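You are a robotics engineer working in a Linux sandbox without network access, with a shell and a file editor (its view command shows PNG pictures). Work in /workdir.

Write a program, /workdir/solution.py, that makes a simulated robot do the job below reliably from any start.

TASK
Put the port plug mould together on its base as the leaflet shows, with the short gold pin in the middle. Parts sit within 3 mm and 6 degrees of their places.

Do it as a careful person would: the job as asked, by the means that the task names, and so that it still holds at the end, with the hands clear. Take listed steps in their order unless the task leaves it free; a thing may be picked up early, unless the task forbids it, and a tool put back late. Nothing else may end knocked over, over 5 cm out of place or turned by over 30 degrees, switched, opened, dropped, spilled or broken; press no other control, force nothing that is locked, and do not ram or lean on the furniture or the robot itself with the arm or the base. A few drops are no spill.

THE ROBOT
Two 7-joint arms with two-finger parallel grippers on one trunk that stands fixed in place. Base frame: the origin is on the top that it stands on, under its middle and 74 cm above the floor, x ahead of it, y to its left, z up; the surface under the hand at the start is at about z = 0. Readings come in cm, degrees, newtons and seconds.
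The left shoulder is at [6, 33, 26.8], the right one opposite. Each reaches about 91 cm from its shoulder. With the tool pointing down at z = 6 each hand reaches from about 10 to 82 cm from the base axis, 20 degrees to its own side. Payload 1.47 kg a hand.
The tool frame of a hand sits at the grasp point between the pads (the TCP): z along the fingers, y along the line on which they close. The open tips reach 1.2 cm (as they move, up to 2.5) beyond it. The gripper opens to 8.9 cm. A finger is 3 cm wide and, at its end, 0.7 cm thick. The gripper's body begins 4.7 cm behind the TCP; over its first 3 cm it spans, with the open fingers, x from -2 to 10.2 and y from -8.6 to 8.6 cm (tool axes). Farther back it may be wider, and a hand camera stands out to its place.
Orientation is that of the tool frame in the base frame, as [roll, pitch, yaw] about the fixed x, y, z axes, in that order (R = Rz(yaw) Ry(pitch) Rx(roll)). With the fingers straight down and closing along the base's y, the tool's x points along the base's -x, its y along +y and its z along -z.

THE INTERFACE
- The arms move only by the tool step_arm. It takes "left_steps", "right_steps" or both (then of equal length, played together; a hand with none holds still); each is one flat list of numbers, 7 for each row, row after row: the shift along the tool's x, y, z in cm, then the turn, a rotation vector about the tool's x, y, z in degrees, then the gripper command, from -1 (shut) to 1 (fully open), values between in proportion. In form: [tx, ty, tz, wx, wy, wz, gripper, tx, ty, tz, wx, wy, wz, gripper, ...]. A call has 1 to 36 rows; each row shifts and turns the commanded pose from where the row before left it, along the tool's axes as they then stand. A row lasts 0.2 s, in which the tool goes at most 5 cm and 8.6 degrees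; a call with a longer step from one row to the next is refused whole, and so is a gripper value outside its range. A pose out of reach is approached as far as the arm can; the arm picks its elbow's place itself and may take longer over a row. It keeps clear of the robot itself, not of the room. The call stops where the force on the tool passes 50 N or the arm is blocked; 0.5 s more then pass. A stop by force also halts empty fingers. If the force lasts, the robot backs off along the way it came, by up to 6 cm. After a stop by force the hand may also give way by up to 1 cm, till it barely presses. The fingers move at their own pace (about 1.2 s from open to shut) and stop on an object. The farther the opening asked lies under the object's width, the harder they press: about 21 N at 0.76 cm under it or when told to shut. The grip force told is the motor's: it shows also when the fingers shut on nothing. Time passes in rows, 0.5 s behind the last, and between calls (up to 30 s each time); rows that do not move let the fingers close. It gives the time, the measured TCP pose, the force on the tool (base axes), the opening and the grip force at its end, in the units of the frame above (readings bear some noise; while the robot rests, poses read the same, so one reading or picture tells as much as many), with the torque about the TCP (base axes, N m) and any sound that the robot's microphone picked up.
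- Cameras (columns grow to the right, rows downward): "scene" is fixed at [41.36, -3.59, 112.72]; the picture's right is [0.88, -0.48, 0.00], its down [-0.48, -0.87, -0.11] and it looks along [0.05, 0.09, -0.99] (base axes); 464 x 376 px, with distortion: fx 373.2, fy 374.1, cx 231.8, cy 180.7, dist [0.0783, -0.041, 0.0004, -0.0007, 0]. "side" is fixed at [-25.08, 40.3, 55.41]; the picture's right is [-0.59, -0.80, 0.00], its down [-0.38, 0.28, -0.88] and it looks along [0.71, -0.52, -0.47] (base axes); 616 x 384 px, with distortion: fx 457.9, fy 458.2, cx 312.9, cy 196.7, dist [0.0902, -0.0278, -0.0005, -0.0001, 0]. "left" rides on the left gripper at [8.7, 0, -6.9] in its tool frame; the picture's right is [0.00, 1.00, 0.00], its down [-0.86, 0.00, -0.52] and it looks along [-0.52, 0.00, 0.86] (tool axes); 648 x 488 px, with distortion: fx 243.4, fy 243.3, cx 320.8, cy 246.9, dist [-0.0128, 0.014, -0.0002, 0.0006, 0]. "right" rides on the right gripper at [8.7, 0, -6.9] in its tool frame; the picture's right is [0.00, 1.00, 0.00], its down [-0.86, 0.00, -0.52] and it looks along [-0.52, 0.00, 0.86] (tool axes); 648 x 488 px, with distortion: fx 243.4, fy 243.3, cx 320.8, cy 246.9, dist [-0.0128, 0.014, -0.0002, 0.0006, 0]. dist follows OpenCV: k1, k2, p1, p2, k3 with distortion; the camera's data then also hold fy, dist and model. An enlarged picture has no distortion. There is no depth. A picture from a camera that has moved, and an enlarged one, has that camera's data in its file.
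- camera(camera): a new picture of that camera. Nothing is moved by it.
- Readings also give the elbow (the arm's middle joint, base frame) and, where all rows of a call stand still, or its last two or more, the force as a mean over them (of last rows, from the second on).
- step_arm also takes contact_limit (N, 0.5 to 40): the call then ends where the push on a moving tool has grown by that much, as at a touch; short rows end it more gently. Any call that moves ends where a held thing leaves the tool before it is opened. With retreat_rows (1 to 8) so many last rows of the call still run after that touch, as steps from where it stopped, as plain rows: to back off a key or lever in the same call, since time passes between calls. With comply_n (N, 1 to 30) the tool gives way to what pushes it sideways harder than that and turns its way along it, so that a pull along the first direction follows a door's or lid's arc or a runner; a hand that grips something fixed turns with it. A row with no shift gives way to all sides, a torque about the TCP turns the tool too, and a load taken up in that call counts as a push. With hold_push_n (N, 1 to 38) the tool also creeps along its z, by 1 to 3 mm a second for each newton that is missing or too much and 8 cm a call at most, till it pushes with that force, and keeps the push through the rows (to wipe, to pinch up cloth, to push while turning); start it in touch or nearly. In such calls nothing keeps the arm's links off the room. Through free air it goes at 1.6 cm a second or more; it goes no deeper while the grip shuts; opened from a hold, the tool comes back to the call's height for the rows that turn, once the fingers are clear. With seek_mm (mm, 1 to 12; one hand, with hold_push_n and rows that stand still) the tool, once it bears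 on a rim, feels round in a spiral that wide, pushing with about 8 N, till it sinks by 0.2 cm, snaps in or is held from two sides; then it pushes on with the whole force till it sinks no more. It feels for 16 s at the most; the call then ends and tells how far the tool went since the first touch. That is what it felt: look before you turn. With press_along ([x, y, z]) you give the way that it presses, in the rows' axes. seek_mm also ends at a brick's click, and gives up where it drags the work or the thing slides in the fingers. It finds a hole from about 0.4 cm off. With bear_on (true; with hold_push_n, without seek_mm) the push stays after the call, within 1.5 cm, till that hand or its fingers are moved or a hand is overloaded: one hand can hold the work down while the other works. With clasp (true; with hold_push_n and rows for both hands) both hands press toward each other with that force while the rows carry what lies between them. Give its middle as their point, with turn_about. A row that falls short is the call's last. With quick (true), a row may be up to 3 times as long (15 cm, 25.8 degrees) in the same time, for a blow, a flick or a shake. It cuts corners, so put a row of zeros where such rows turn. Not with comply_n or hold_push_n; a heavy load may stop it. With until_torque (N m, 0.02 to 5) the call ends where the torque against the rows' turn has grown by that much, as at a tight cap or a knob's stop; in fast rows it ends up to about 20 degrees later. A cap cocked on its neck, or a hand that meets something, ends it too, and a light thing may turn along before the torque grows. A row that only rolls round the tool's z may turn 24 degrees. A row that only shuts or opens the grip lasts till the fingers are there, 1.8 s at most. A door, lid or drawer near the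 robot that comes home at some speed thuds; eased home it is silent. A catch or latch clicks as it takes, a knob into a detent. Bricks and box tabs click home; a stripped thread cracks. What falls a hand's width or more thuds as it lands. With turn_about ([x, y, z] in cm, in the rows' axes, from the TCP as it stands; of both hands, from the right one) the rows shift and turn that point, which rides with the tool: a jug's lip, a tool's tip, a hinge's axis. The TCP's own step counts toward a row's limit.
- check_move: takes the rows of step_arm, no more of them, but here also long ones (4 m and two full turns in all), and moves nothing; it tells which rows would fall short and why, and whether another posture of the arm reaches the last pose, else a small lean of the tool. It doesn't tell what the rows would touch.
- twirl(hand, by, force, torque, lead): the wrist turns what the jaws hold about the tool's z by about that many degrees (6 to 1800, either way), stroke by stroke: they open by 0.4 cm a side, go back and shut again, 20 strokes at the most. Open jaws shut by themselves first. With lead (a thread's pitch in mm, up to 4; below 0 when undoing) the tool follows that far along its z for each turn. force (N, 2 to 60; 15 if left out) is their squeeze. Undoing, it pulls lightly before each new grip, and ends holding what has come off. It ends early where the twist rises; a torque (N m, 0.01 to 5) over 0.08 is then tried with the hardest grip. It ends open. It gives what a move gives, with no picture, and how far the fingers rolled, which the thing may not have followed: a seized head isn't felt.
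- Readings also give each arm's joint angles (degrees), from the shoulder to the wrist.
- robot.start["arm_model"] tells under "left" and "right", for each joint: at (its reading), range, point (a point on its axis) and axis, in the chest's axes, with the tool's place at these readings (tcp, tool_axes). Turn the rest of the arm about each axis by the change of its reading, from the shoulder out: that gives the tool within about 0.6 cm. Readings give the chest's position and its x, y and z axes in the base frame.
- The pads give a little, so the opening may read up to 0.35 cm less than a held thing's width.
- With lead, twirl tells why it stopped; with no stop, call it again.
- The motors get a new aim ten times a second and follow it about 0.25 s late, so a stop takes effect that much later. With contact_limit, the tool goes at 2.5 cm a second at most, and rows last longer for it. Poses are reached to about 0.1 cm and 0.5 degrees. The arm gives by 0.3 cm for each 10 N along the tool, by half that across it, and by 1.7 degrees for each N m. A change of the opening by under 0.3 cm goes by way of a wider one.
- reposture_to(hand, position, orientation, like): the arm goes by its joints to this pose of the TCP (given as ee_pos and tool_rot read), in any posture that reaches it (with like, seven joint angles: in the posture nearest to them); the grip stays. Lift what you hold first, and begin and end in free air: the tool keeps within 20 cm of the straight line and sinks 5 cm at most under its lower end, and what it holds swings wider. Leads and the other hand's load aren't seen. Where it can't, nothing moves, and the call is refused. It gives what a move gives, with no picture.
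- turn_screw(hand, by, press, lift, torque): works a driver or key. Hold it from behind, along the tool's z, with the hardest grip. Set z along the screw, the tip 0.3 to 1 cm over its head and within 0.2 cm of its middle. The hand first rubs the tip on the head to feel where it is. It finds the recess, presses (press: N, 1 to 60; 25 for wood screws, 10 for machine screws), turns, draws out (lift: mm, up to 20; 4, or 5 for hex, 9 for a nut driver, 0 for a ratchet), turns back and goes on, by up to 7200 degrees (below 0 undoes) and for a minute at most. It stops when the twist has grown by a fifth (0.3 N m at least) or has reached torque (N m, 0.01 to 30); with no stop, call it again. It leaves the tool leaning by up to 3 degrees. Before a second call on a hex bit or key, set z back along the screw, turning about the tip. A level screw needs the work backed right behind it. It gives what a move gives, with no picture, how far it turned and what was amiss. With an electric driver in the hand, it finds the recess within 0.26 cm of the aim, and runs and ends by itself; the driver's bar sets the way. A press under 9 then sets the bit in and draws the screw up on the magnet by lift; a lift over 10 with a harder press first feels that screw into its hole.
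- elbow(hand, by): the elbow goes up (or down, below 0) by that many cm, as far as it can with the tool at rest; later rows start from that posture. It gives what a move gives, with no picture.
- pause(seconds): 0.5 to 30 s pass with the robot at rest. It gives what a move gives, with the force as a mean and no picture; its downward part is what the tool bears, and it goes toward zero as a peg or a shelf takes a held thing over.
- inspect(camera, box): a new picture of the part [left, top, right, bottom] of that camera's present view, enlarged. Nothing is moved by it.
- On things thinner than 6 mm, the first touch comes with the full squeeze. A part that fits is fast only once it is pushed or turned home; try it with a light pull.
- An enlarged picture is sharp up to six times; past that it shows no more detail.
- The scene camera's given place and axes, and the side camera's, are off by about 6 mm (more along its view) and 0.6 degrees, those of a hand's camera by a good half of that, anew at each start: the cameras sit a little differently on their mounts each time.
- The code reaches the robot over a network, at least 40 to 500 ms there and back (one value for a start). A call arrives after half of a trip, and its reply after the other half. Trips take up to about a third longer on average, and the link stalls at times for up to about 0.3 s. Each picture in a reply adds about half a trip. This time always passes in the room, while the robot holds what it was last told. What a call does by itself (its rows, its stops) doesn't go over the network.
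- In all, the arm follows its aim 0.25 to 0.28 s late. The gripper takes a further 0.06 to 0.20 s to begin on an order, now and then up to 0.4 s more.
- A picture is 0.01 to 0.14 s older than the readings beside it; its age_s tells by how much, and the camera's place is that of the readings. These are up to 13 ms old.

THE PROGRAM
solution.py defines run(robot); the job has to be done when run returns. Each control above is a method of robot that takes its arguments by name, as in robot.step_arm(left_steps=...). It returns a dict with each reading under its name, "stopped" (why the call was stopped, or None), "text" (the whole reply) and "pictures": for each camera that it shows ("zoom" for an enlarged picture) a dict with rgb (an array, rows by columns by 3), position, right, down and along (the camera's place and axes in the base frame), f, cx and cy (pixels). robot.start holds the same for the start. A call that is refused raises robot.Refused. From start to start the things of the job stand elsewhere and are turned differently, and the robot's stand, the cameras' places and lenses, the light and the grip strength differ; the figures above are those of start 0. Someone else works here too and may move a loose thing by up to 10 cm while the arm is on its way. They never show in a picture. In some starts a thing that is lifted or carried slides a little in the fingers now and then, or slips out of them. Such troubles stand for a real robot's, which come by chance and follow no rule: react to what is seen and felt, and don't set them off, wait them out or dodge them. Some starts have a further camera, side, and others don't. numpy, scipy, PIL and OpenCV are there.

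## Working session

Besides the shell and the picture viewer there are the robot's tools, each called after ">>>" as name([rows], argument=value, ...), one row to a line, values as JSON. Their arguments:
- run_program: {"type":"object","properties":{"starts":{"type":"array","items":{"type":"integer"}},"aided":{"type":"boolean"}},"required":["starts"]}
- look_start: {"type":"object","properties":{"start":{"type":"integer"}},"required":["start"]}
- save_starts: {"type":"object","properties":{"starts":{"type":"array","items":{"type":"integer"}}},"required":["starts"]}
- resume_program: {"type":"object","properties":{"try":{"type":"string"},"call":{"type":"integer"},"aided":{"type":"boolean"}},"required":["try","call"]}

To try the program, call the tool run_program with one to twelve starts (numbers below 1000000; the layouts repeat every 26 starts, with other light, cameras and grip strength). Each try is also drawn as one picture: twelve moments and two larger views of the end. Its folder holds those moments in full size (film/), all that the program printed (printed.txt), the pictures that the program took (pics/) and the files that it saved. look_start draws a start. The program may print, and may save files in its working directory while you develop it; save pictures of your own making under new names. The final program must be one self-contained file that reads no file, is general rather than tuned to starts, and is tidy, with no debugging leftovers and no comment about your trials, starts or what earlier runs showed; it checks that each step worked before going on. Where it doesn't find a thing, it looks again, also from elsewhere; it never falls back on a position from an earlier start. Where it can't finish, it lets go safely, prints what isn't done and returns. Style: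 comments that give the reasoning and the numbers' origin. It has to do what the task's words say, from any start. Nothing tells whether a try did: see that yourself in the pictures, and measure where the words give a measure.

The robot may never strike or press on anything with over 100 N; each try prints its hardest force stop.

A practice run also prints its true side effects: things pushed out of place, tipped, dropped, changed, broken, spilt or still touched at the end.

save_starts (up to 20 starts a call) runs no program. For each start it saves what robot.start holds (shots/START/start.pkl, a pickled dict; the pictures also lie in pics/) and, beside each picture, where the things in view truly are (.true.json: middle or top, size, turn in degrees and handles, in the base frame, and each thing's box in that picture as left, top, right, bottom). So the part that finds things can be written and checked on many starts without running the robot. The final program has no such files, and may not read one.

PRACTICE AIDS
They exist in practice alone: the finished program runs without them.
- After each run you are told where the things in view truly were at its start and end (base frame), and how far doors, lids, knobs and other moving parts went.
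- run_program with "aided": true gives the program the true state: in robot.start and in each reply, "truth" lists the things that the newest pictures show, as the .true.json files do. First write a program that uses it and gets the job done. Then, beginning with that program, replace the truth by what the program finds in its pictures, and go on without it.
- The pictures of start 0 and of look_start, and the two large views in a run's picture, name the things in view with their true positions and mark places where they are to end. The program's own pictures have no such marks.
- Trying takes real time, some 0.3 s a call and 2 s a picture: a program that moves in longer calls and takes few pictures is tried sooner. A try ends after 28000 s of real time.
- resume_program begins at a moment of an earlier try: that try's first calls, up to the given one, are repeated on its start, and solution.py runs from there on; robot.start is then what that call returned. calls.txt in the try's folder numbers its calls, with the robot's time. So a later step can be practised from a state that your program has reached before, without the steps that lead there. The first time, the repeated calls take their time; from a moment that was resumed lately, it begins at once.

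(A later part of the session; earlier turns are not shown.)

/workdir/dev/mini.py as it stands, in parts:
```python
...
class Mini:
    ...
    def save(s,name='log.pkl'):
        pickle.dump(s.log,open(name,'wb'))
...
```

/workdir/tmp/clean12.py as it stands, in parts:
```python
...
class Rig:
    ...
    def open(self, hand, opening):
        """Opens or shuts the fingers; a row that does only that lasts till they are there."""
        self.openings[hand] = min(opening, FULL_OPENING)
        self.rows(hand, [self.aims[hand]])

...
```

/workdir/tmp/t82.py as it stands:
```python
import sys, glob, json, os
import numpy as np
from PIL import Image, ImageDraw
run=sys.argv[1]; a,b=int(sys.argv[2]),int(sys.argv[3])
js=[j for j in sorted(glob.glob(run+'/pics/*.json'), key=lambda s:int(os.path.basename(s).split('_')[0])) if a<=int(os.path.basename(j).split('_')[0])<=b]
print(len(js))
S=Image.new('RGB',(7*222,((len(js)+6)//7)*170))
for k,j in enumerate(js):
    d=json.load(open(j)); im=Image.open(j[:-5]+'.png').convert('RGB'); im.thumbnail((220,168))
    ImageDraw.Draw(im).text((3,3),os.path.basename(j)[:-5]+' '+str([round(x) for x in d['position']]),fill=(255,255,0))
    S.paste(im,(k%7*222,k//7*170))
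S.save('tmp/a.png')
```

>>> resume_program(try="031_start2088", call=337)

```text
start 2088: the program ran to its end; ended at 397 s after 5 calls; force stops 0; side effects: none; picture: runs/033_start2088/film.png
truly, at the start (base frame, cm): ejector plate middle [18.7, -15.3, 0.6], turned -119.0 degrees; retainer plate middle [4.5, 18.5, 0.5], turned -114.0 degrees; core plate middle [27.1, 13.1, 0.9], turned -27.0 degrees; cavity plate middle [30.4, -23.9, 1.1], turned 105.0 degrees; cover plate middle [20.9, 0.9, 0.6], turned 1.0 degrees; sprue puller middle [63.2, -0.9, 5.4], turned 33.0 degrees; spacer block middle [77.8, -13.4, 2.3], turned -146.0 degrees; ejector pin middle [59.4, -3.4, 6.0], turned 33.0 degrees; return spring middle [82.2, 7.0, 1.2], turned -177.0 degrees; core insert middle [40.1, 9.5, 1.0], turned 2.0 degrees; spacer block middle [47.0, -13.5, 2.3], turned -85.0 degrees; ejector pin middle [66.9, 1.5, 6.0], turned 33.0 degrees; return spring middle [57.3, 15.6, 1.2], turned 26.0 degrees; core insert middle [56.9, -18.4, 1.0], turned -67.0 degrees; sprue bush middle [61.4, 10.9, 2.3], turned 152.0 degrees; locating ring middle [83.4, 13.1, 0.6], turned 97.0 degrees
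truly, at the end (base frame, cm): ejector plate middle [40.5, -0.6, 2.2], turned 0.0 degrees; retainer plate middle [40.5, -0.6, 3.3], turned 180.0 degrees; core plate middle [27.1, 13.1, 0.9], turned -27.0 degrees; cavity plate middle [30.4, -23.9, 1.1], turned 105.0 degrees; cover plate middle [20.9, 0.9, 0.6], turned 1.0 degrees; sprue puller middle [40.5, -0.5, 5.2], turned 15.0 degrees; spacer block middle [77.8, -13.4, 2.3], turned -146.0 degrees; ejector pin middle [38.5, -0.6, 5.8], turned 15.0 degrees; return spring middle [82.2, 7.0, 1.2], turned -177.0 degrees; core insert middle [40.1, 9.5, 1.0], turned 2.0 degrees; spacer block middle [47.0, -13.5, 2.3], turned -85.0 degrees; ejector pin middle [42.5, -0.6, 5.8], turned 15.0 degrees; return spring middle [57.3, 15.6, 1.2], turned 26.0 degrees; core insert middle [56.9, -18.4, 1.0], turned -67.0 degrees; sprue bush middle [57.1, 12.4, 2.3], turned -12.0 degrees; locating ring middle [83.4, 13.1, 0.6], turned 97.0 degrees
time: 394.9
left_ee_pos: [45.25, 22.47, 59.1]
left_tool_rot: [179.9, -9.9, -15.0]
left_force: [0.1, 0.1, -0.7]
left_torque: [-0.01, -0.05, -0.03]
left_gripper_width: 3.21
left_gripper_force: 0.1
left_joint angles: [22.4, 0.2, -7.5, 54.7, 0.2, 115.2, -0.1]
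left_elbow: [11.31, 31.92, 56.18]
right_ee_pos: [57.05, 15.49, 6.19]
right_tool_rot: [179.8, 0.1, -15.2]
right_force: [0.5, -0.3, 1.0]
right_torque: [0.03, 0.04, -0.01]
right_gripper_width: 3.07
right_gripper_force: 0.5
right_joint angles: [43.3, 61.2, 0.5, 50.4, -0.6, 68.6, 58.9]
right_elbow: [26.61, -13.73, 36.36]
right joints allow a turn about the tool's z of: [130.0, -250.0]
chest position: [0.0, -0.01, 26.81]
chest axes: [[1.0, 0.0, 0.0], [0.0, 1.0, 0.0], [0.0, 0.0, 1.0]]
stopped in row 9 (right hand): the force on the tool changed by as much as was asked; the commanded pose now lies on the row's line, as far along as the tool got
time: 396.5
left_ee_pos: [45.25, 22.47, 59.1]
left_tool_rot: [179.9, -9.9, -15.0]
left_force: [-0.6, -0.2, -0.8]
left_mean force: [0.08, 0.01, 0.04]
left_torque: [-0.02, 0.02, 0.02]
left_gripper_width: 3.21
left_gripper_force: 0.1
left_joint angles: [22.4, 0.2, -7.5, 54.7, 0.2, 115.2, -0.1]
left_elbow: [11.31, 31.92, 56.18]
right_ee_pos: [57.1, 15.45, 6.2]
right_tool_rot: [179.8, 0.1, -15.1]
right_force: [-0.4, -0.1, 0.0]
right_mean force: [-0.02, -0.02, 0.29]
right_torque: [0.01, 0.0, -0.02]
right_gripper_width: 3.07
right_gripper_force: 0.0
right_joint angles: [43.2, 61.1, 0.6, 50.5, -0.5, 68.5, 58.8]
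right_elbow: [26.59, -13.51, 36.34]
chest position: [0.0, -0.01, 26.81]
chest axes: [[1.0, 0.0, 0.0], [0.0, 1.0, 0.0], [0.0, 0.0, 1.0]]
```

```bash
cd /workdir && cp tmp/clean12.py solution.py && ls -t runs | head -2 && ls runs/$(ls -t runs | head -1)/pics | tail -12
```

```text
033_start2088
032_start2104
381_scene.json
381_scene.png
382_side.json
382_side.png
383_right.json
383_right.png
384_left.json
384_left.png
```

```bash
cd /workdir && cmp solution.py tmp/clean12.py && python3 tmp/t82.py runs/031_start2088 375 436 && python3 - <<'EOF'
from PIL import Image
a=Image.open('/workdir/runs/031_start2088/pics/375_right.png').convert('RGB')
b=Image.open('/workdir/runs/033_start2088/pics/383_right.png').convert('RGB')
S=Image.new('RGB',(a.width*2,a.height)); S.paste(a,(0,0)); S.paste(b,(a.width,0)); S.save('/workdir/tmp/b.png')
EOF
grep -n "def check_round" -A60 src/60_scene.py
```

```text
27
259:    def check_round(self, hand, place):
260-        """Before the hand goes down at a place: nothing must have come to lie there since its way was planned."""
261-        wide = self.rig.look(hand)
262-        self.confirm_round(hand, place, wide)
263-        known = len(self.loose)
264-        self.spot_parts(hand, wide)
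265-        for part in self.loose[known:]:
266-            if part.distance(place[None])[0] < 15:
267-                raise Setback(f"the {part.kind.name} has turned up in a new place")
268-
269-    def look_round(self, point, distance, stances):
270-        """Aims the camera of the hand at work, or else the other's. Gives whether one of them got there."""
271-        hands = sorted(HANDS, key=lambda hand: hand != self.hand)
272-        return any(self.aim_camera(hand, point, distance, list(stances)) for hand in hands)
273-
274-    def views_round(self, point, reach):
275-        """Four pictures of all within reach of a point: from three sides and above, or, far out, from the near side."""
276-        corners = point + grid([-reach, reach], [-reach, reach], [0])
277-        sides = [(range(heading - 30, heading + 31, 15), (0, -15, 15)) for heading in (-100, 0, 100)]
278-        sides += [(range(-90, 91, 30), (28,))]
279-        sides += [(range(heading - 15, heading + 16, 15), (50, 65)) for heading in (-50, 50, 0)]
280-        views = (self.rig.look(self.hand, corners)
281-                 for side in sides if self.look_round(point, 28, list(itertools.product(*side))))
282-        return list(itertools.islice(filter(None, views), 4))
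283-
284-    def inspect(self, part):
285-        """Looks closely from all sides where a part is thought to be. Gives whether it shows there, and notes how."""
286-        views = self.views_round(part.middle, part.kind.size + 1.5)
287-        if not views:
288-            return False
289-        found, merit = best_guess(part.kind, views, self.things(part), part.middle, 2, self.chance)
290-        # Close up, a true part has a merit of 1.2 and more, a mere likeness less.
291-        if merit < 1.15:
292-            return False
293-        self.forget(part)
294-        self.loose.append(found)
295-        return True
296-
297-    def examine(self, point):
298-        """Looks for the missing parts round a place, however they may have come to rest: widely, then each closely."""
299-        views = self.views_round(point, 11)
300-        for kind in self.missing():
301-            while views and kind in self.missing():
302-                part, merit = best_guess(kind, views, self.things(), point, 11, self.chance)
303-                # From afar fewer edges show, so less merit is enough for a closer look.
304-                if merit < 0.88 or not self.inspect(part):
305-                    break
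306-
307-    def odd_spot(self, kind, wide, examined, near=None):
308-        """Where the view shows something unknown that is like the kind, away from the places examined; or None.
309-
310-        With near, only within 30 cm of that place.
311-        """
312-        # The table's edges and the plates under the arms look much like bare metal parts.
313-        plates = [(*chain.shoulder[:2], 12.5, 0, 2) for chain in self.rig.chains.values()] + [(0, 0, 6, 0, 2)]
314-        traces = Traces(wide, self.things(), [Thing(BEYOND, self.table), Thing(Shape(rods=plates))])
315-        places = moved(self.table, grid(*[spaced(low, high, 0.4) for low, high in zip(TABLE_LOW, TABLE_HIGH)], [0.5]))
316-        pixels, inside = wide.project(places)
317-        x, y = pixels[inside].astype(int).T
318-        places = places[inside][traces.patches(kind)[y, x, 0] == 1]
319-        for other in examined:
```

View /workdir/tmp/a.png

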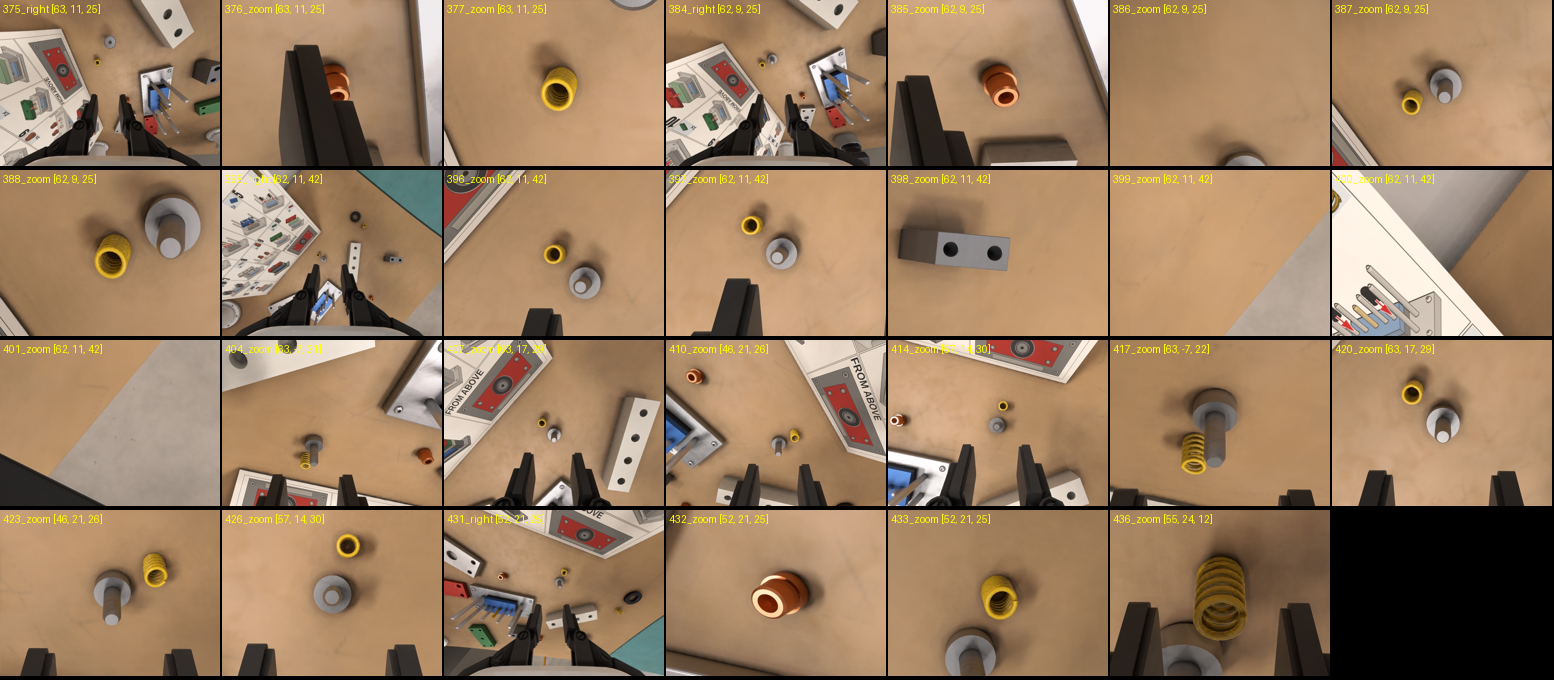

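View /workdir/tmp/b.png

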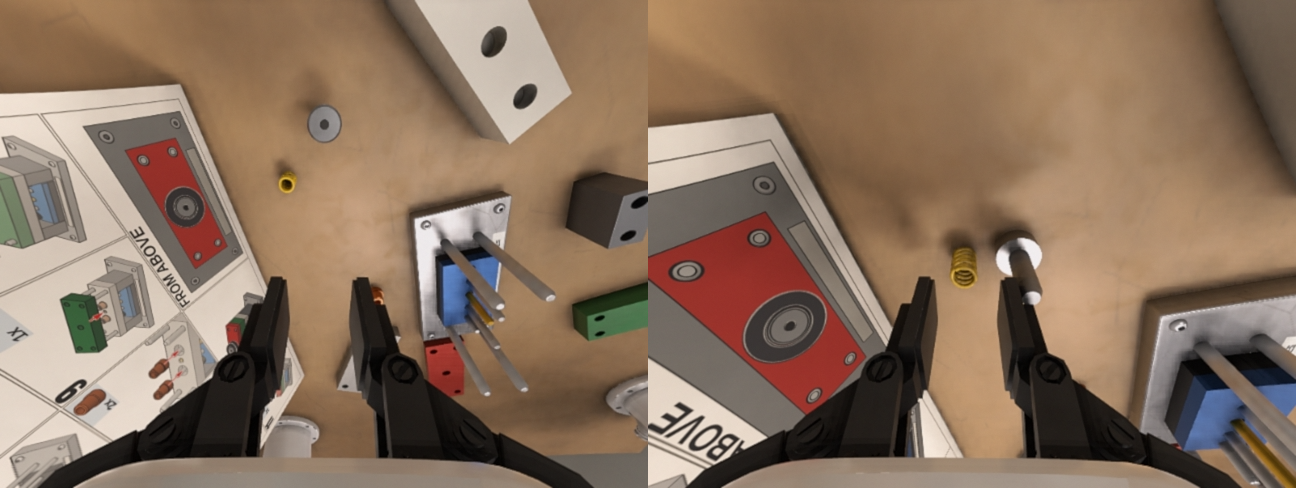

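```bash
cd /workdir && cat > solution.py <<'EOF'
import numpy as np
from scipy.spatial.transform import Rotation
def run(robot):
    now = robot.pause(seconds=0.5)
    def tell():
        r = robot.camera(camera="right")
        b = [t for t in r["truth"] if "bush" in str(t)] if isinstance(r["truth"], list) else r["truth"]
        print(r["time"] if "time" in r else "", now["right_ee_pos"], now["stopped"], str(b)[:260])
    tell()
    R = Rotation.from_euler("xyz", now["right_tool_rot"], degrees=True).as_matrix()
    start = np.array(now["right_ee_pos"]); goal = np.array([57.1, 15.45, 5.5])
    step = R.T @ (goal - start) / 8
    for i in range(8):
        now = robot.step_arm(right_steps=[*map(float, step), 0, 0, 0, 2 * 3.07 / 8.9 - 1], contact_limit=4)
        tell()
        if now["stopped"]:
            break
EOF
```

```text
(no output)
```

>>> resume_program(try="031_start2088", call=336, aided=true)

```text
start 2088: the program ran to its end; ended at 402 s after 18 calls; force stops 0; side effects: none; picture: runs/034_start2088/film.png
truly, at the start (base frame, cm): ejector plate middle [18.7, -15.3, 0.6], turned -119.0 degrees; retainer plate middle [4.5, 18.5, 0.5], turned -114.0 degrees; core plate middle [27.1, 13.1, 0.9], turned -27.0 degrees; cavity plate middle [30.4, -23.9, 1.1], turned 105.0 degrees; cover plate middle [20.9, 0.9, 0.6], turned 1.0 degrees; sprue puller middle [63.2, -0.9, 5.4], turned 33.0 degrees; spacer block middle [77.8, -13.4, 2.3], turned -146.0 degrees; ejector pin middle [59.4, -3.4, 6.0], turned 33.0 degrees; return spring middle [82.2, 7.0, 1.2], turned -177.0 degrees; core insert middle [40.1, 9.5, 1.0], turned 2.0 degrees; spacer block middle [47.0, -13.5, 2.3], turned -85.0 degrees; ejector pin middle [66.9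, 1.5, 6.0], turned 33.0 degrees; return spring middle [57.3, 15.6, 1.2], turned 26.0 degrees; core insert middle [56.9, -18.4, 1.0], turned -67.0 degrees; sprue bush middle [61.4, 10.9, 2.3], turned 152.0 degrees; locating ring middle [83.4, 13.1, 0.6], turned 97.0 degrees
truly, at the end (base frame, cm): ejector plate middle [40.5, -0.6, 2.2], turned 0.0 degrees; retainer plate middle [40.5, -0.6, 3.3], turned 180.0 degrees; core plate middle [27.1, 13.1, 0.9], turned -27.0 degrees; cavity plate middle [30.4, -23.9, 1.1], turned 105.0 degrees; cover plate middle [20.9, 0.9, 0.6], turned 1.0 degrees; sprue puller middle [40.5, -0.5, 5.2], turned 15.0 degrees; spacer block middle [77.8, -13.4, 2.3], turned -146.0 degrees; ejector pin middle [38.5, -0.6, 5.8], turned 15.0 degrees; return spring middle [82.2, 7.0, 1.2], turned -177.0 degrees; core insert middle [40.1, 9.5, 1.0], turned 2.0 degrees; spacer block middle [47.0, -13.5, 2.3], turned -85.0 degrees; ejector pin middle [42.5, -0.6, 5.8], turned 15.0 degrees; return spring middle [57.3, 15.6, 1.2], turned 26.0 degrees; core insert middle [56.9, -18.4, 1.0], turned -67.0 degrees; sprue bush middle [57.1, 12.5, 2.3], turned -11.0 degrees; locating ring middle [83.4, 13.1, 0.6], turned 97.0 degrees
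 [54.74, 13.03, 17.95] None [{'name': 'sprue bush', 'centre': [61.4, 10.9, 2.3], 'size': [2.6, 2.6, 4.6], 'yaw': 152.0, 'tilt': 0, 'foot_top_z': [0.0, 4.6]}]
 [55.05, 13.29, 16.44] None [{'name': 'sprue bush', 'centre': [61.4, 10.9, 2.3], 'size': [2.6, 2.6, 4.6], 'yaw': 152.0, 'tilt': 0, 'foot_top_z': [0.0, 4.6]}]
 [55.34, 13.53, 14.9] None [{'name': 'sprue bush', 'centre': [61.4, 10.9, 2.3], 'size': [2.6, 2.6, 4.6], 'yaw': 152.0, 'tilt': 0, 'foot_top_z': [0.0, 4.6]}]
 [55.63, 13.9, 13.38] None [{'name': 'sprue bush', 'centre': [61.4, 10.9, 2.3], 'size': [2.6, 2.6, 4.6], 'yaw': 152.0, 'tilt': 0, 'foot_top_z': [0.0, 4.6]}]
 [55.8, 14.17, 11.73] None [{'name': 'sprue bush', 'centre': [61.4, 10.9, 2.3], 'size': [2.6, 2.6, 4.6], 'yaw': 152.0, 'tilt': 0, 'foot_top_z': [0.0, 4.6]}]
 [56.02, 14.53, 10.26] None [{'name': 'sprue bush', 'centre': [61.4, 10.9, 2.3], 'size': [2.6, 2.6, 4.6], 'yaw': 152.0, 'tilt': 0, 'foot_top_z': [0.0, 4.6]}]
 [56.49, 14.93, 8.71] None [{'name': 'sprue bush', 'centre': [57.0, 12.5, 2.3], 'size': [2.6, 2.6, 4.6], 'yaw': -11.0, 'tilt': 180, 'foot_top_z': [0.0, 4.6]}]
 [56.76, 15.16, 7.15] None [{'name': 'sprue bush', 'centre': [57.1, 12.5, 2.3], 'size': [2.6, 2.6, 4.6], 'yaw': -11.0, 'tilt': 180, 'foot_top_z': [0.0, 4.6]}]
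 [56.81, 15.23, 6.97] stopped in row 1 (right hand): the force on the tool changed by as much as was asked; the commanded pose now lies on the row's line, as far along as the tool got [{'name': 'sprue bush', 'centre': [57.1, 12.5, 2.3], 'size': [2.6, 2.6, 4.6], 'yaw': -11.0, 'tilt': 180, 'foot_top_z': [0.0, 4.5]}]
```

```bash
cd /workdir && cp tmp/clean12.py solution.py && sed -n 1,258p src/60_scene.py && sed -n 319,375p src/60_scene.py
```

```text
# ---------------------------------------------------------------------------
# Knowing where everything is, and getting about in it
# ---------------------------------------------------------------------------

# The most telling colours and the largest things first, so that their likes aren't taken for smaller ones.
LOOSE_KINDS = (RACK, CAVITY, COVER, RETAINER, CORE, EJECTOR, SPACER, RING, BUSH, INSERT, SPRING)
PINS = (GOLD_PIN, STEEL_PIN)


class Scene:
    """What is known of the things on the table, and the ways to learn more."""

    def __init__(self, robot):
        self.rig = Rig(robot)
        self.chance = np.random.default_rng(0)
        self.base = Part(BASE, None)
        self.room = []
        self.loose, self.placed = [], []
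        self.hand = None                 # the one at work; the other is parked
        self.held = self.hold = None     # the part in it, and how it sits there
        self.lost = {}                   # where each kind of part has lately gone missing
        self.touches = []                # the tool poses in which a hand has lately met something unforeseen
        self.came_by = dict.fromkeys(HANDS, [])    # the postures that each arm passed on its last way

    @property
    def table(self):
        """The base's pose, with y toward the wall."""
        return self.base.pose

    def things(self, *but):
        """The base and all known parts, but these."""
        return [thing for thing in [self.base, *self.placed, *self.loose, self.held] if thing and thing not in but]

    def forget(self, *parts):
        self.loose = [part for part in self.loose if part not in parts]

    def rebase(self, pose):
        """Takes a new measure of the base; what has been placed on it goes along."""
        change = pose @ inverse(self.table)
        for part in [self.base] + self.placed:
            part.pose = change @ part.pose

    # -- getting about ------------------------------------------------------

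    def space(self, hand, *but, other_parked=False):
        """What this arm must keep clear of, with the other arm where it is now or where it parks."""
        other = HANDS[hand == "left"]
        body = self.rig.body(other)
        if other_parked:
            chain = self.rig.chains[other]
            body = [Thing(Shape(balls=np.column_stack([chain.balls(PARKED[None])[0], chain.radii]))),
                    Thing(gripper(FULL_OPENING), chain.tools(PARKED[None])[0])]
        return Space(self.rig.chains[hand], self.table, self.room, body, self.things(self.held, *but), self.touches)

    def travel(self, hand, posture):
        """Takes the arm to a posture by a checked way, with the other arm parked."""
        if posture is not PARKED:
            self.park(HANDS[hand == "left"])
            self.hand = hand
        shape = gripper(self.rig.width(hand))
        if self.held and hand == self.hand:
            shape = self.hold.laden(shape)
        space, back = self.space(hand), self.came_by[hand][::-1]
        route = space.route(self.rig.posture(hand), posture, shape, self.chance)
        if route is None and back:
            # The way into a tight place is also a way out of it.
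            route = space.route(back[-1], posture, shape, self.chance)
            route = route and back + route
        if route is None:
            self.rig.chains[hand].refuse(posture)
            raise Setback(f"no way for the {hand} arm")
        self.came_by[hand] = []
        for via in route:
            way = np.linspace(self.rig.posture(hand), via, 20)
            self.came_by[hand].append(way[0])
            # In a long move the elbow may stray by 3 cm, or the controller pick another posture; not so in short ones.
            ticklish = space.chain.overhead(way).any() or space.arm_gaps(way, shape).min() < 2
            stop = self.rig.swing(hand, via, 1 + ticklish * int((np.abs(via - way[0]) * JOINT_SWEEP).max() / 15))
            if stop:
                raise Setback(stop)

    def park(self, hand):
        if length(self.rig.tool(hand)[:3, 3] - self.rig.chains[hand].tools(PARKED[None])[0, :3, 3]) > 3:
            self.travel(hand, PARKED)

    def aim_camera(self, hand, point, distance, stances):
        """Brings the hand's camera to look at the point, from the best of the stances (heading, tilt).

        At heading 0 the camera is on the hand's far side; at tilt 31 it looks straight down.
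        Gives whether one of the stances could be reached.
        """
        rig = self.rig
        away = point - rig.chains[hand].shoulder
        tools = []
        for heading, tilt in stances:
            tool = turn("z", math.degrees(math.atan2(away[1], away[0])) + 180 + heading) @ DOWN @ turn("y", tilt)
            lens = tool @ rig.lenses[hand]
            tools.append(shift(*(point - distance * lens[:3, 2] - lens[:3, 3])) @ tool)
        tools, shape = np.array(tools), gripper(rig.width(hand))
        space = self.space(hand, other_parked=True)
        tools = tools[space.hand_gaps(tools, shape, 2) > 0]
        options = space.postures(tools, shape, rig.posture(hand))
        try:
            if options:
                self.travel(hand, options[0][2])
        except Setback:
            return False
        return bool(options)

    # -- the fixed things ---------------------------------------------------

    def find_room(self):
        """Finds the base and the leaflet; the wall and the table's edges follow from them."""
        rig = self.rig
        views = rig.first
        for _ in range(3):
            # The base is somewhere ahead, within the arms' reach.
            found = [(settle(BASE, pose, view), camera) for camera, view in views.items()
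                     for pose in spots(BASE, view, (10, -50), (90, 50), 3)]
            # The hand cameras are nearer and better placed than the fixed ones, so they come first.
            found = [(f.share + (camera in HANDS), f.pose) for f, camera in found if f.share > 0.6 and f.count > 180]
            base = max(found, key=lambda f: f[0])[1] if found else None
            leaflet = None if base is None else find_leaflet(base, [views[c] for c in views if c != "side"])
            if leaflet is not None:
                self.base.pose = base if (inverse(base) @ leaflet)[1, 3] > 0 else base @ turn("z", 180)
                self.room = [Thing(LEAFLET, leaflet @ LEAFLET_STANCE), Thing(LEAFLET_FOOT, leaflet), Thing(MAST)]
                rig.screens = self.room
                return
            # Nothing is known of the room yet, but straight up is free, and gives a wider view.
            for hand in HANDS:
                rig.line(hand, shift(z=6) @ rig.aims[hand])
            views = {camera: rig.look(camera) for camera in views}
        raise Setback("the base and the leaflet are not to be seen")

    def calibrate(self, hand):
        """Finds how the hand's camera really sits, from the base seen from all round.

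        Turning the hand shows the camera's offset; leaning it and changing the distance show its tilt.
        """
        rig, views = self.rig, []
        self.park(HANDS[hand == "left"])
        rig.open(hand, FULL_OPENING)
        stations = (-110, 0, 27), (-55, -25, 36), (0, 0, 25), (0, 20, 38), (55, -25, 26), (110, 0, 34)
        for aside in (0, 25):
            for heading, tilt, distance in stations:
                stances = [(heading + aside + change, tilt) for change in (0, -20, 20)]
                if self.aim_camera(hand, moved(self.table, (0, 0, 4)), distance, stances):
                    views.append(rig.look_at(hand, self.base))
            # Good fits bear out 0.74 of the edges and more.
            found = len(views) > 3 and fit_mount(self.table, views, rig.mounts[hand], self.loose)
            if found and found.share > 0.62:
                return self.rebase(found.pose)
        raise Setback(f"the {hand} camera could not be calibrated")

    # -- the loose things ---------------------------------------------------

    def missing(self):
        """The kinds of which some part is not accounted for."""
        known = [part.kind for part in self.things()]
        wanted = [RACK] + [step.kind for step in STEPS]
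        return [kind for kind in LOOSE_KINDS + PINS if known.count(kind) < wanted.count(kind)]

    def on_table(self, place):
        """Whether a place, or each of many, is over the table's top."""
        local = moved(inverse(self.table), place)[..., :2]
        return (local > TABLE_LOW).all(-1) & (local < TABLE_HIGH).all(-1)

    def overlaps(self, part):
        """Whether the part would reach into something known, by more than the 4 mm that both may be off."""
        skin = moved(part.pose, part.shape.skin())
        return any(thing.distance(skin).min() < -0.4 or thing.distance(part.middle[None])[0] < 0
                   for thing in self.things(part) + self.room)

    def bears_out(self, part, found, view):
        """Whether the view shows the part there. True fits have 0.7 and more of their edges, false ones under 0.5."""
        return found.share > 0.6 and found.count > 20 and colour_share(part, view, self.things(part)) > 0.35

    def spot_parts(self, camera, wide=None):
        """Looks for the missing parts from where the camera is: the whole view first, then each likely spot closely."""
        if self.missing():
            wide = wide or self.rig.look(camera)
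        for kind in self.missing():
            # Pins stand in the rack only.
            if kind not in PINS:
                self.spot_kind(camera, wide, kind)
        self.spot_pins(camera)

    def spot_kind(self, camera, wide, kind):
        corners = moved(self.table, grid(*zip(TABLE_LOW, TABLE_HIGH), [0]))[:, :2]
        for rough in spots(kind, wide, corners.min(0), corners.max(0), 12):
            middle = np.append(Part(kind, rough).middle[:2], 0.3)
            if kind not in self.missing():
                return
            if not self.on_table(middle) or any(t.distance(middle[None])[0] < 0.3 for t in self.things() + self.room):
                continue
            view = self.rig.look_at(camera, Thing(kind.shape, rough), border=3)
            if view is not None:
                # A small patch of colour tells little of a part's heading.
                found = settle(kind, rough, view, self.things(), swing=15 if kind.radius > 4 else 90)
                part = Part(kind, found.pose)
                # A corner alone would fit a plate either way round.
                whole = view.project(moved(part.pose, kind.shape.corners()))[1].all()
                if whole and self.bears_out(part, found, view) and not self.overlaps(part):
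                    self.loose.append(part)

    def spot_pins(self, camera):
        """Looks into each hole of the rack for the pins that are missing."""
        rack = next((part for part in self.loose if part.kind is RACK), None)
        if rack is None or not set(PINS) & set(self.missing()) or not self.refit(camera, rack):
            return
        for x, y in RACK_HOLES:
            pose = rack.pose @ shift(x, y, RACK_FLOOR)
            if any(length(part.pose[:3, 3] - pose[:3, 3]) < 1 for part in self.loose):
                continue
            view = self.rig.look_at(camera, Thing(STEEL_PIN.shape, pose))
            for kind in PINS:
                if view is not None and kind in self.missing():
                    found = settle(kind, pose, view, self.things(), radius=0.4)
                    part = Part(kind, found.pose, RACK_FLOOR)
                    if self.bears_out(part, found, view):
                        self.loose.append(part)
                        break

    def refit(self, camera, part):
        """Looks closely at a loose part, and forgets it if it is gone. Gives whether it is there; None if unsure."""
        others = self.things(part)
        view = self.rig.look_at(camera, part)
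        if view is None or len(outline(part, view, others)[0]) <= 20:
            return None
        if part.fallen:
            # It has been measured from all sides, which one view may better but can't overrule.
            resting = Thing(part.shape, part.resting())
            found = fit(resting, [view], freedom(xy=0.15, yaw=1), others, 0.2, shift(*part.middle))
        else:
            found = settle(part.kind, part.resting(), view, others, radius=0.8, swing=3)
        # Near where it is expected, any share that is clearly over a false fit's will do.
        if found.share > 0.55:
            part.pose = found.pose
            return True
        return None if part.fallen else self.lose(part)

    def lose(self, part):
        """Notes that a part is not where it was, so that it is searched for. The pins go with their rack."""
        self.lost[part.kind] = part.middle
        self.forget(part, *[pin for pin in self.loose if part.kind is RACK and pin.foot == RACK_FLOOR])
        return False

    def confirm_round(self, hand, place, wide):
        """Makes sure that the parts round a place are still where they were; one may have been moved by 10 cm."""
        for part in list(self.loose):
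            others = self.things(part)
            if part.distance(place[None])[0] < 20 and len(outline(part, wide, others)[0]) > 20:
                found = fit(part, [wide], freedom(xy=0.2, yaw=1), others)
                if not self.bears_out(Part(part.kind, found.pose), found, wide):
                    self.refit(hand, part)

        for other in examined:
            places = places[length(places - other) > 8]
        places = places if near is None else places[length(places - near) < 30]
        if len(places):
            pose, rating = hunt(kind, [traces], places * (1, 1, 0), self.chance)[0]
            # The full colour of a part and none of its edges would rate 1; a false alarm only costs time.
            if rating > 0.8:
                return moved(pose, kind.middle)
        return None

    def overviews(self, distance, tilts, first=None):
        """Wide views from over the table's middle and ends, then round the mast, which hides much.

        With first, they begin over that place and go outward.
        """
        over_table = [(0, 5, 0), (30, 0, 0), (-30, 0, 0), (40, 20, 0), (-40, 20, 0), (40, -20, 0), (-40, -20, 0)]
        stations = [*moved(self.table, over_table), *np.array([(8, 0, 0), (0, 12, 0), (0, -12, 0)])]
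        if first is not None:
            stations = sorted(stations + [first], key=lambda station: length(station - first))
        for station in stations:
            if self.look_round(station, distance, list(itertools.product(range(-120, 121, 30), tilts))):
                yield self.rig.look(self.hand)

    def survey(self):
        """Looks over the table till every part is found."""
        for wide in itertools.chain(self.overviews(48, (-25, -10)), self.overviews(40, (15, 30, 45))):
            self.spot_parts(self.hand, wide)
            if not self.missing():
                return

    def search(self, kind):
        """Looks for a part that may have fallen: first where it went missing, then all over, then again from aslant."""
        last_seen = self.lost.pop(kind) * (1, 1, 0) if kind in self.lost else None
        examined = []

        def clues(wide):
            if last_seen is not None:
                yield from (self.odd_spot(kind, wide, examined, last_seen), last_seen, self.table[:3, 3])
            yield self.odd_spot(kind, wide, examined)

        for wide in itertools.chain(self.overviews(42, (15, 30, 45), last_seen),
                                    self.overviews(34, (-15, 0), last_seen)):
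            if last_seen is not None:
                self.confirm_round(self.hand, last_seen, wide)
            known = list(self.loose)
            self.spot_parts(self.hand, wide)
            # One view can't be trusted to tell which way up a part has landed.
            for part in [part for part in self.loose if part not in known and part.kind not in (RACK, *PINS)]:
                self.inspect(part)
            for point in clues(wide) if kind in self.missing() else ():
                if point is not None and all(length(point * (1, 1, 0) - other) > 6 for other in examined):
                    examined.append(point * (1, 1, 0))
                    self.examine(point * (1, 1, 0) + (0, 0, 2))
                    if kind not in self.missing():
                        break
            if kind not in self.missing():
                return
```

```bash
cd /workdir && cmp solution.py tmp/clean12.py; cat src/65_choose.py
```

```text
# ---------------------------------------------------------------------------
# Choosing how to get a part to its seat
# ---------------------------------------------------------------------------

class Move:
    """What to do with a part after the visit up: set it down by the visit down, draw it along a way, or seat it."""

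    def __init__(self, part, up, down=None, way=None, cost=0.0):
        self.part, self.up, self.down, self.way, self.cost = part, up, down, way, cost


class Planner(Scene):
    """Chooses the hand, the hold and the ways. Nothing here moves the robot."""

    @contextlib.contextmanager
    def without(self, *parts):
        """For planning as if these loose parts had been taken away."""
        self.forget(*parts)
        try:
            yield
        finally:
            self.loose += parts

    def visit(self, hand, part, poses, hold, but=(), **options):
        """The best visit to one of the poses; the part itself and the things in but are not in the way."""
        if part and part.fallen:
            # A fallen part lies close to what it rests on or has rolled against.
            options = {"margin": 0.1, "plays": (0.75, 0.45, 0.25), **options}
        space = self.space(hand, part, *but, other_parked=True)
        return best_visit(space, hand, self.rig.posture(hand), poses, hold, **options)

    def seat_visit(self, hand, step, hold, but=()):
        """The way to set a part on its seat from that hold, or None; but are things that will be gone by then."""
        # Only the bush and the ring stand clear of pins and pillars; all else is held from the long sides.
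        yaws = range(0, 360, 30 if step.kind in (BUSH, RING) else 180)
        seats = [self.table @ flat(step.x, 0, yaw, step.foot) for yaw in yaws]
        return self.visit(hand, None, seats, hold, but, margin=0.05, plays=(0.4,), plumb=True)

    def free_places(self, hand, part):
        """A few new places for the part, well apart, with room for the fingers, and handy for this arm."""
        room = max(part.kind.radius, part.kind.height / 2) + 3
        # It stays 5 cm more from the table's edges, and off the 12 cm plates under the arms.
        spans = [np.arange(low + room + 5, high - room - 5, 2) for low, high in zip(TABLE_LOW, TABLE_HIGH)]
        places = moved(self.table, grid(*spans, [0.2]))
        feet = [Thing(Shape(rods=[(*chain.shoulder[:2], 12, 0, 30)])) for chain in self.rig.chains.values()]
        gaps = np.min([thing.distance(places) for thing in self.things(part)]
                      + [thing.distance(places) - 4 for thing in self.room + feet], 0) - room
        # The arm is most at ease about 48 cm from its shoulder; the nearer the base, the shorter the carry.
        costs = (np.abs(length(places[:, :2] - self.rig.chains[hand].shoulder[:2]) - 48)
                 + 0.3 * length(places - self.table[:3, 3]) - 2 * np.minimum(gaps, 4))
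        chosen = [part.middle[:2]]
        for place in places[gaps > 0][np.argsort(costs[gaps > 0]), :2]:
            if len(chosen) <= 5 and length(place - chosen).min() > 10:
                chosen.append(place)
        return chosen[1:]

    def table_visit(self, hand, part, hold, rest=0, anyhow=False):
        """The way to set the part down from that hold in that rest, or None.

        Unless any way will do, it must be possible to take it from there to its seat, or to its next rest.
        """
        kind = part.kind
        fingers = np.vstack([gripper(hold.width + play).corners() for play in (0, 1)])
        fall = max(TIP_CLEARANCE - moved(hold.tool(kind.rests[rest]), fingers)[:, 2].min(), 0)
        for place in self.free_places(hand, part) if fall < FALL + 0.15 else ():
            poses = [flat(*place, yaw) @ kind.rests[rest] for yaw in range(0, 360, 20)]
            if rest and not anyhow:
                onward = [self.visit(hand, part, poses, later) for later in turning_holds(kind, rest)[1][:3]]
                poses = [twin for visit in onward if visit for twin in Part(kind, visit.pose).twins()]
            visit = poses and self.visit(hand, part, [shift(z=fall) @ pose for pose in poses], hold)
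            if visit and (rest or anyhow or self.plan(part, False, shift(z=-fall) @ visit.pose)):
                return visit
        return None

    def plan(self, part, by_table, pose=None, chance=None):
        """The move that takes a standing part to its seat, or first to a better place on the table; or None.

        pose is where an earlier move would leave the part; with chance, any posture may take it up.
        """
        resting = part if pose is None else Part(part.kind, pose)
        step = next(step for step in STEPS[len(self.placed):] if step.kind is part.kind)
        gone = [other for other in self.loose if other is part or other.astray]
        options = []
        for rank, group in enumerate(holds(part.kind)):
            for hold, hand in itertools.product(group, HANDS):
                up = self.visit(hand, resting, resting.twins(), hold, [part], chance=chance)
                if not up:
                    continue
                down = self.table_visit(hand, part, hold) if by_table else self.seat_visit(hand, step, hold, gone)
                if down:
                    # A change of hands takes a little longer.
                    cost = 3 * rank + up.cost + down.cost + (hand != self.hand)
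                    options.append(Move(part, up, down if by_table else None, cost=cost))
            if any(move.cost < DETOUR for move in options):
                break
        return min(options, key=lambda move: move.cost, default=None)

    def carry(self, part, hold, rest, chance):
        """The move that takes a part in this hold and sets it down in that rest, or None."""
        ups = filter(None, (self.visit(hand, part, part.twins(), hold, chance=chance) for hand in HANDS))
        for up in sorted(ups, key=lambda up: up.cost + 3 * (up.hand != self.hand)):
            down = self.table_visit(up.hand, part, hold, rest)
            if down:
                return Move(part, up, down)
        return None

    def plan_turn(self, part, chance):
        """A move that turns a part that has tipped over a quarter turn toward standing, or None."""
        rest, turning = turning_holds(part.kind, part.rest) if part.rest else (0, [])
        return first_of(self.carry(part, hold, rest, chance) for hold in turning)

    def plan_rescue(self, part, chance):
        """A move that takes a part, as it is and by any hold, to where there is room to work on it; or None."""
        space, tried = self.space(self.hand, part, other_parked=True), []
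        for hold in rescue_holds(part.kind, part.rest):
            tools = hold.tool(part.twins())
            # Where the arm can't reach one hold, it won't reach its near likes either.
            like = sum(length(twist(hold.pose @ inverse(other.pose))) < 5 for other in tried)
            if like < 3 and space.hand_gaps(tools, gripper(hold.width + 0.5), 0.1).max() > 0:
                move = self.carry(part, hold, part.rest, chance)
                if move:
                    return move
                tried.append(hold)
        return None

    def drag_ways(self, part):
        """The free shifts along the table after which the part can be taken up, the shortest first."""
        pose = part.resting()
        skin, others = moved(pose, part.shape.skin()), self.things(part) + self.room
        inward = math.degrees(math.atan2(*(self.table - pose)[1::-1, 3]))
        headings = [inward + aside for aside in (0, 25, -25, 50, -50, 75, -75, 100, -100)]
        if abs(pose[2, 2]) < 0.5:
            # On its side it follows only along its axis.
            axis = math.degrees(math.atan2(pose[1, 2], pose[0, 2]))
            headings = [axis + aside for aside in (0, 180, 12, 192, -12, 168)]
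        for distance, heading in itertools.product((6, 10, 14, 19), headings):
            way = moved(turn("z", heading), (distance, 0, 0))
            swept = skin + spaced(0, 1, 1 / distance)[:, None, None] * way
            gaps = np.min([thing.distance(swept) for thing in others], (0, 2))
            # The way must keep 0.6 cm from all else, or nearly as much as the part has now.
            if gaps.min() > min(0.6, gaps[0] - 0.2) and self.on_table(swept).all():
                with self.without(part):
                    # One cm short must do as well, since the part lags a little.
                    helps = self.plan_take([Part(part.kind, shift(*way * (1 - 1 / distance)) @ pose)], None)
                if helps:
                    yield way

    def plan_drag(self, part, chance):
        """A move that draws a part, by pressing on its top, to where it can be taken up; or None."""
        spots = [] if part.astray else list(presses(part))
        ways = spots and list(itertools.islice(self.drag_ways(part), 5))
        for (spot, hold), hand in itertools.product(spots, HANDS) if ways else ():
            above, around = self.space(hand, other_parked=True), self.space(hand, part, other_parked=True)
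            # The visit ends 3 mm over the spot.
            poses, shape = [flat(*spot[:2], yaw, spot[2] + 0.3) for yaw in range(0, 360, 10)], gripper(hold.width)
            while poses and (visit := best_visit(above, hand, self.rig.posture(hand), poses, hold, 0.1, (0,), chance)):
                tool = shift(z=-0.3) @ hold.tool(visit.pose)
                low = around.follow(visit.posture, [shift(*visit.knee) @ tool, tool], shape)
                for way in ways if low is not None else ():
                    line = np.array([shift(*(way * share)) @ tool for share in spaced(0, 1, 0.1)])
                    clear = around.hand_gaps(line, shape, 0.2).min() > 0
                    if clear and around.follow(low, line[2::2], shape) is not None:
                        return Move(part, visit, way=way)
                poses = [pose for pose in poses if not np.array_equal(pose, visit.pose)]
        return None

    def plan_take(self, parts, chance, may_seat=True):
        """The best move that takes up one of these parts: the fewer moves are left to its seat, the better."""
        options = []
        for by_table in (False, True) if may_seat else (True,):
            if not any(move.cost < DETOUR for move in options):
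                options += filter(None, [self.plan(part, by_table, chance=chance) for part in parts if not part.fallen])
        if options:
            # Setting a part down on the way is worth it only if that saves a detour.
            return min(options, key=lambda move: move.cost + DETOUR / 2 * bool(move.down))
        fallen = [part for part in parts if part.fallen]
        return first_of(plan(part, chance) for plan in (self.plan_turn, self.plan_rescue) for part in fallen)

    def best_move(self, parts, chance, may_seat=True):
        """A take-up, or else a drag. With chance it is the last resort, in which even a poor hold will do."""
        return (self.plan_take(parts, chance, may_seat) or first_of(self.plan_drag(part, chance) for part in parts)
                or first_of(self.plan_rescue(part, chance) for part in parts if chance and not part.fallen))

    def choose(self, step):
        """The next move toward this step: with one of its parts, or first with another that is astray or in the way."""
        strays = [part for part in self.loose if part.astray and part.kind is not RACK]
        strays.sort(key=lambda part: -part.heights().max())
        move = first_of(self.best_move([stray], chance) for chance in (None, self.chance) for stray in strays)
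        if move:
            return move
        # Nothing is seated over a part that has come to rest on the mould.
        blocking = [part for part in strays if (np.abs(moved(inverse(self.table), part.middle)[:2]) < (8, 3.5)).all()]
        parts = blocking or [part for part in self.loose if part.kind is step.kind]
        gaps = {other: min(other.distance(part.middle[None])[0] for part in parts) for other in self.loose
                if other not in parts and other.kind is not RACK and other.foot != RACK_FLOOR}
        # A leaning hand with its camera takes up about 18 cm beside the part.
        near = [other for other in sorted(gaps, key=gaps.get)[:5] if gaps[other] < 18]
        for chance in (None, self.chance):
            move = None if blocking else self.best_move(parts, chance)
            # Else one of its neighbours has to go first, or several.
            for others in [[other] for other in near[:3]] + [near] * (len(near) > 1):
                if move is None:
                    with self.without(*others):
                        helps = self.best_move(parts, chance, not blocking)
                    move = helps and first_of(self.best_move([other], None, may_seat=False) for other in others)
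            if move:
                return move
        # It may not lie as is thought, so it is to be found afresh.
        self.lose(parts[0])
        self.touches.clear()
        raise Setback(f"no way to take up the {parts[0].kind.name}")
```

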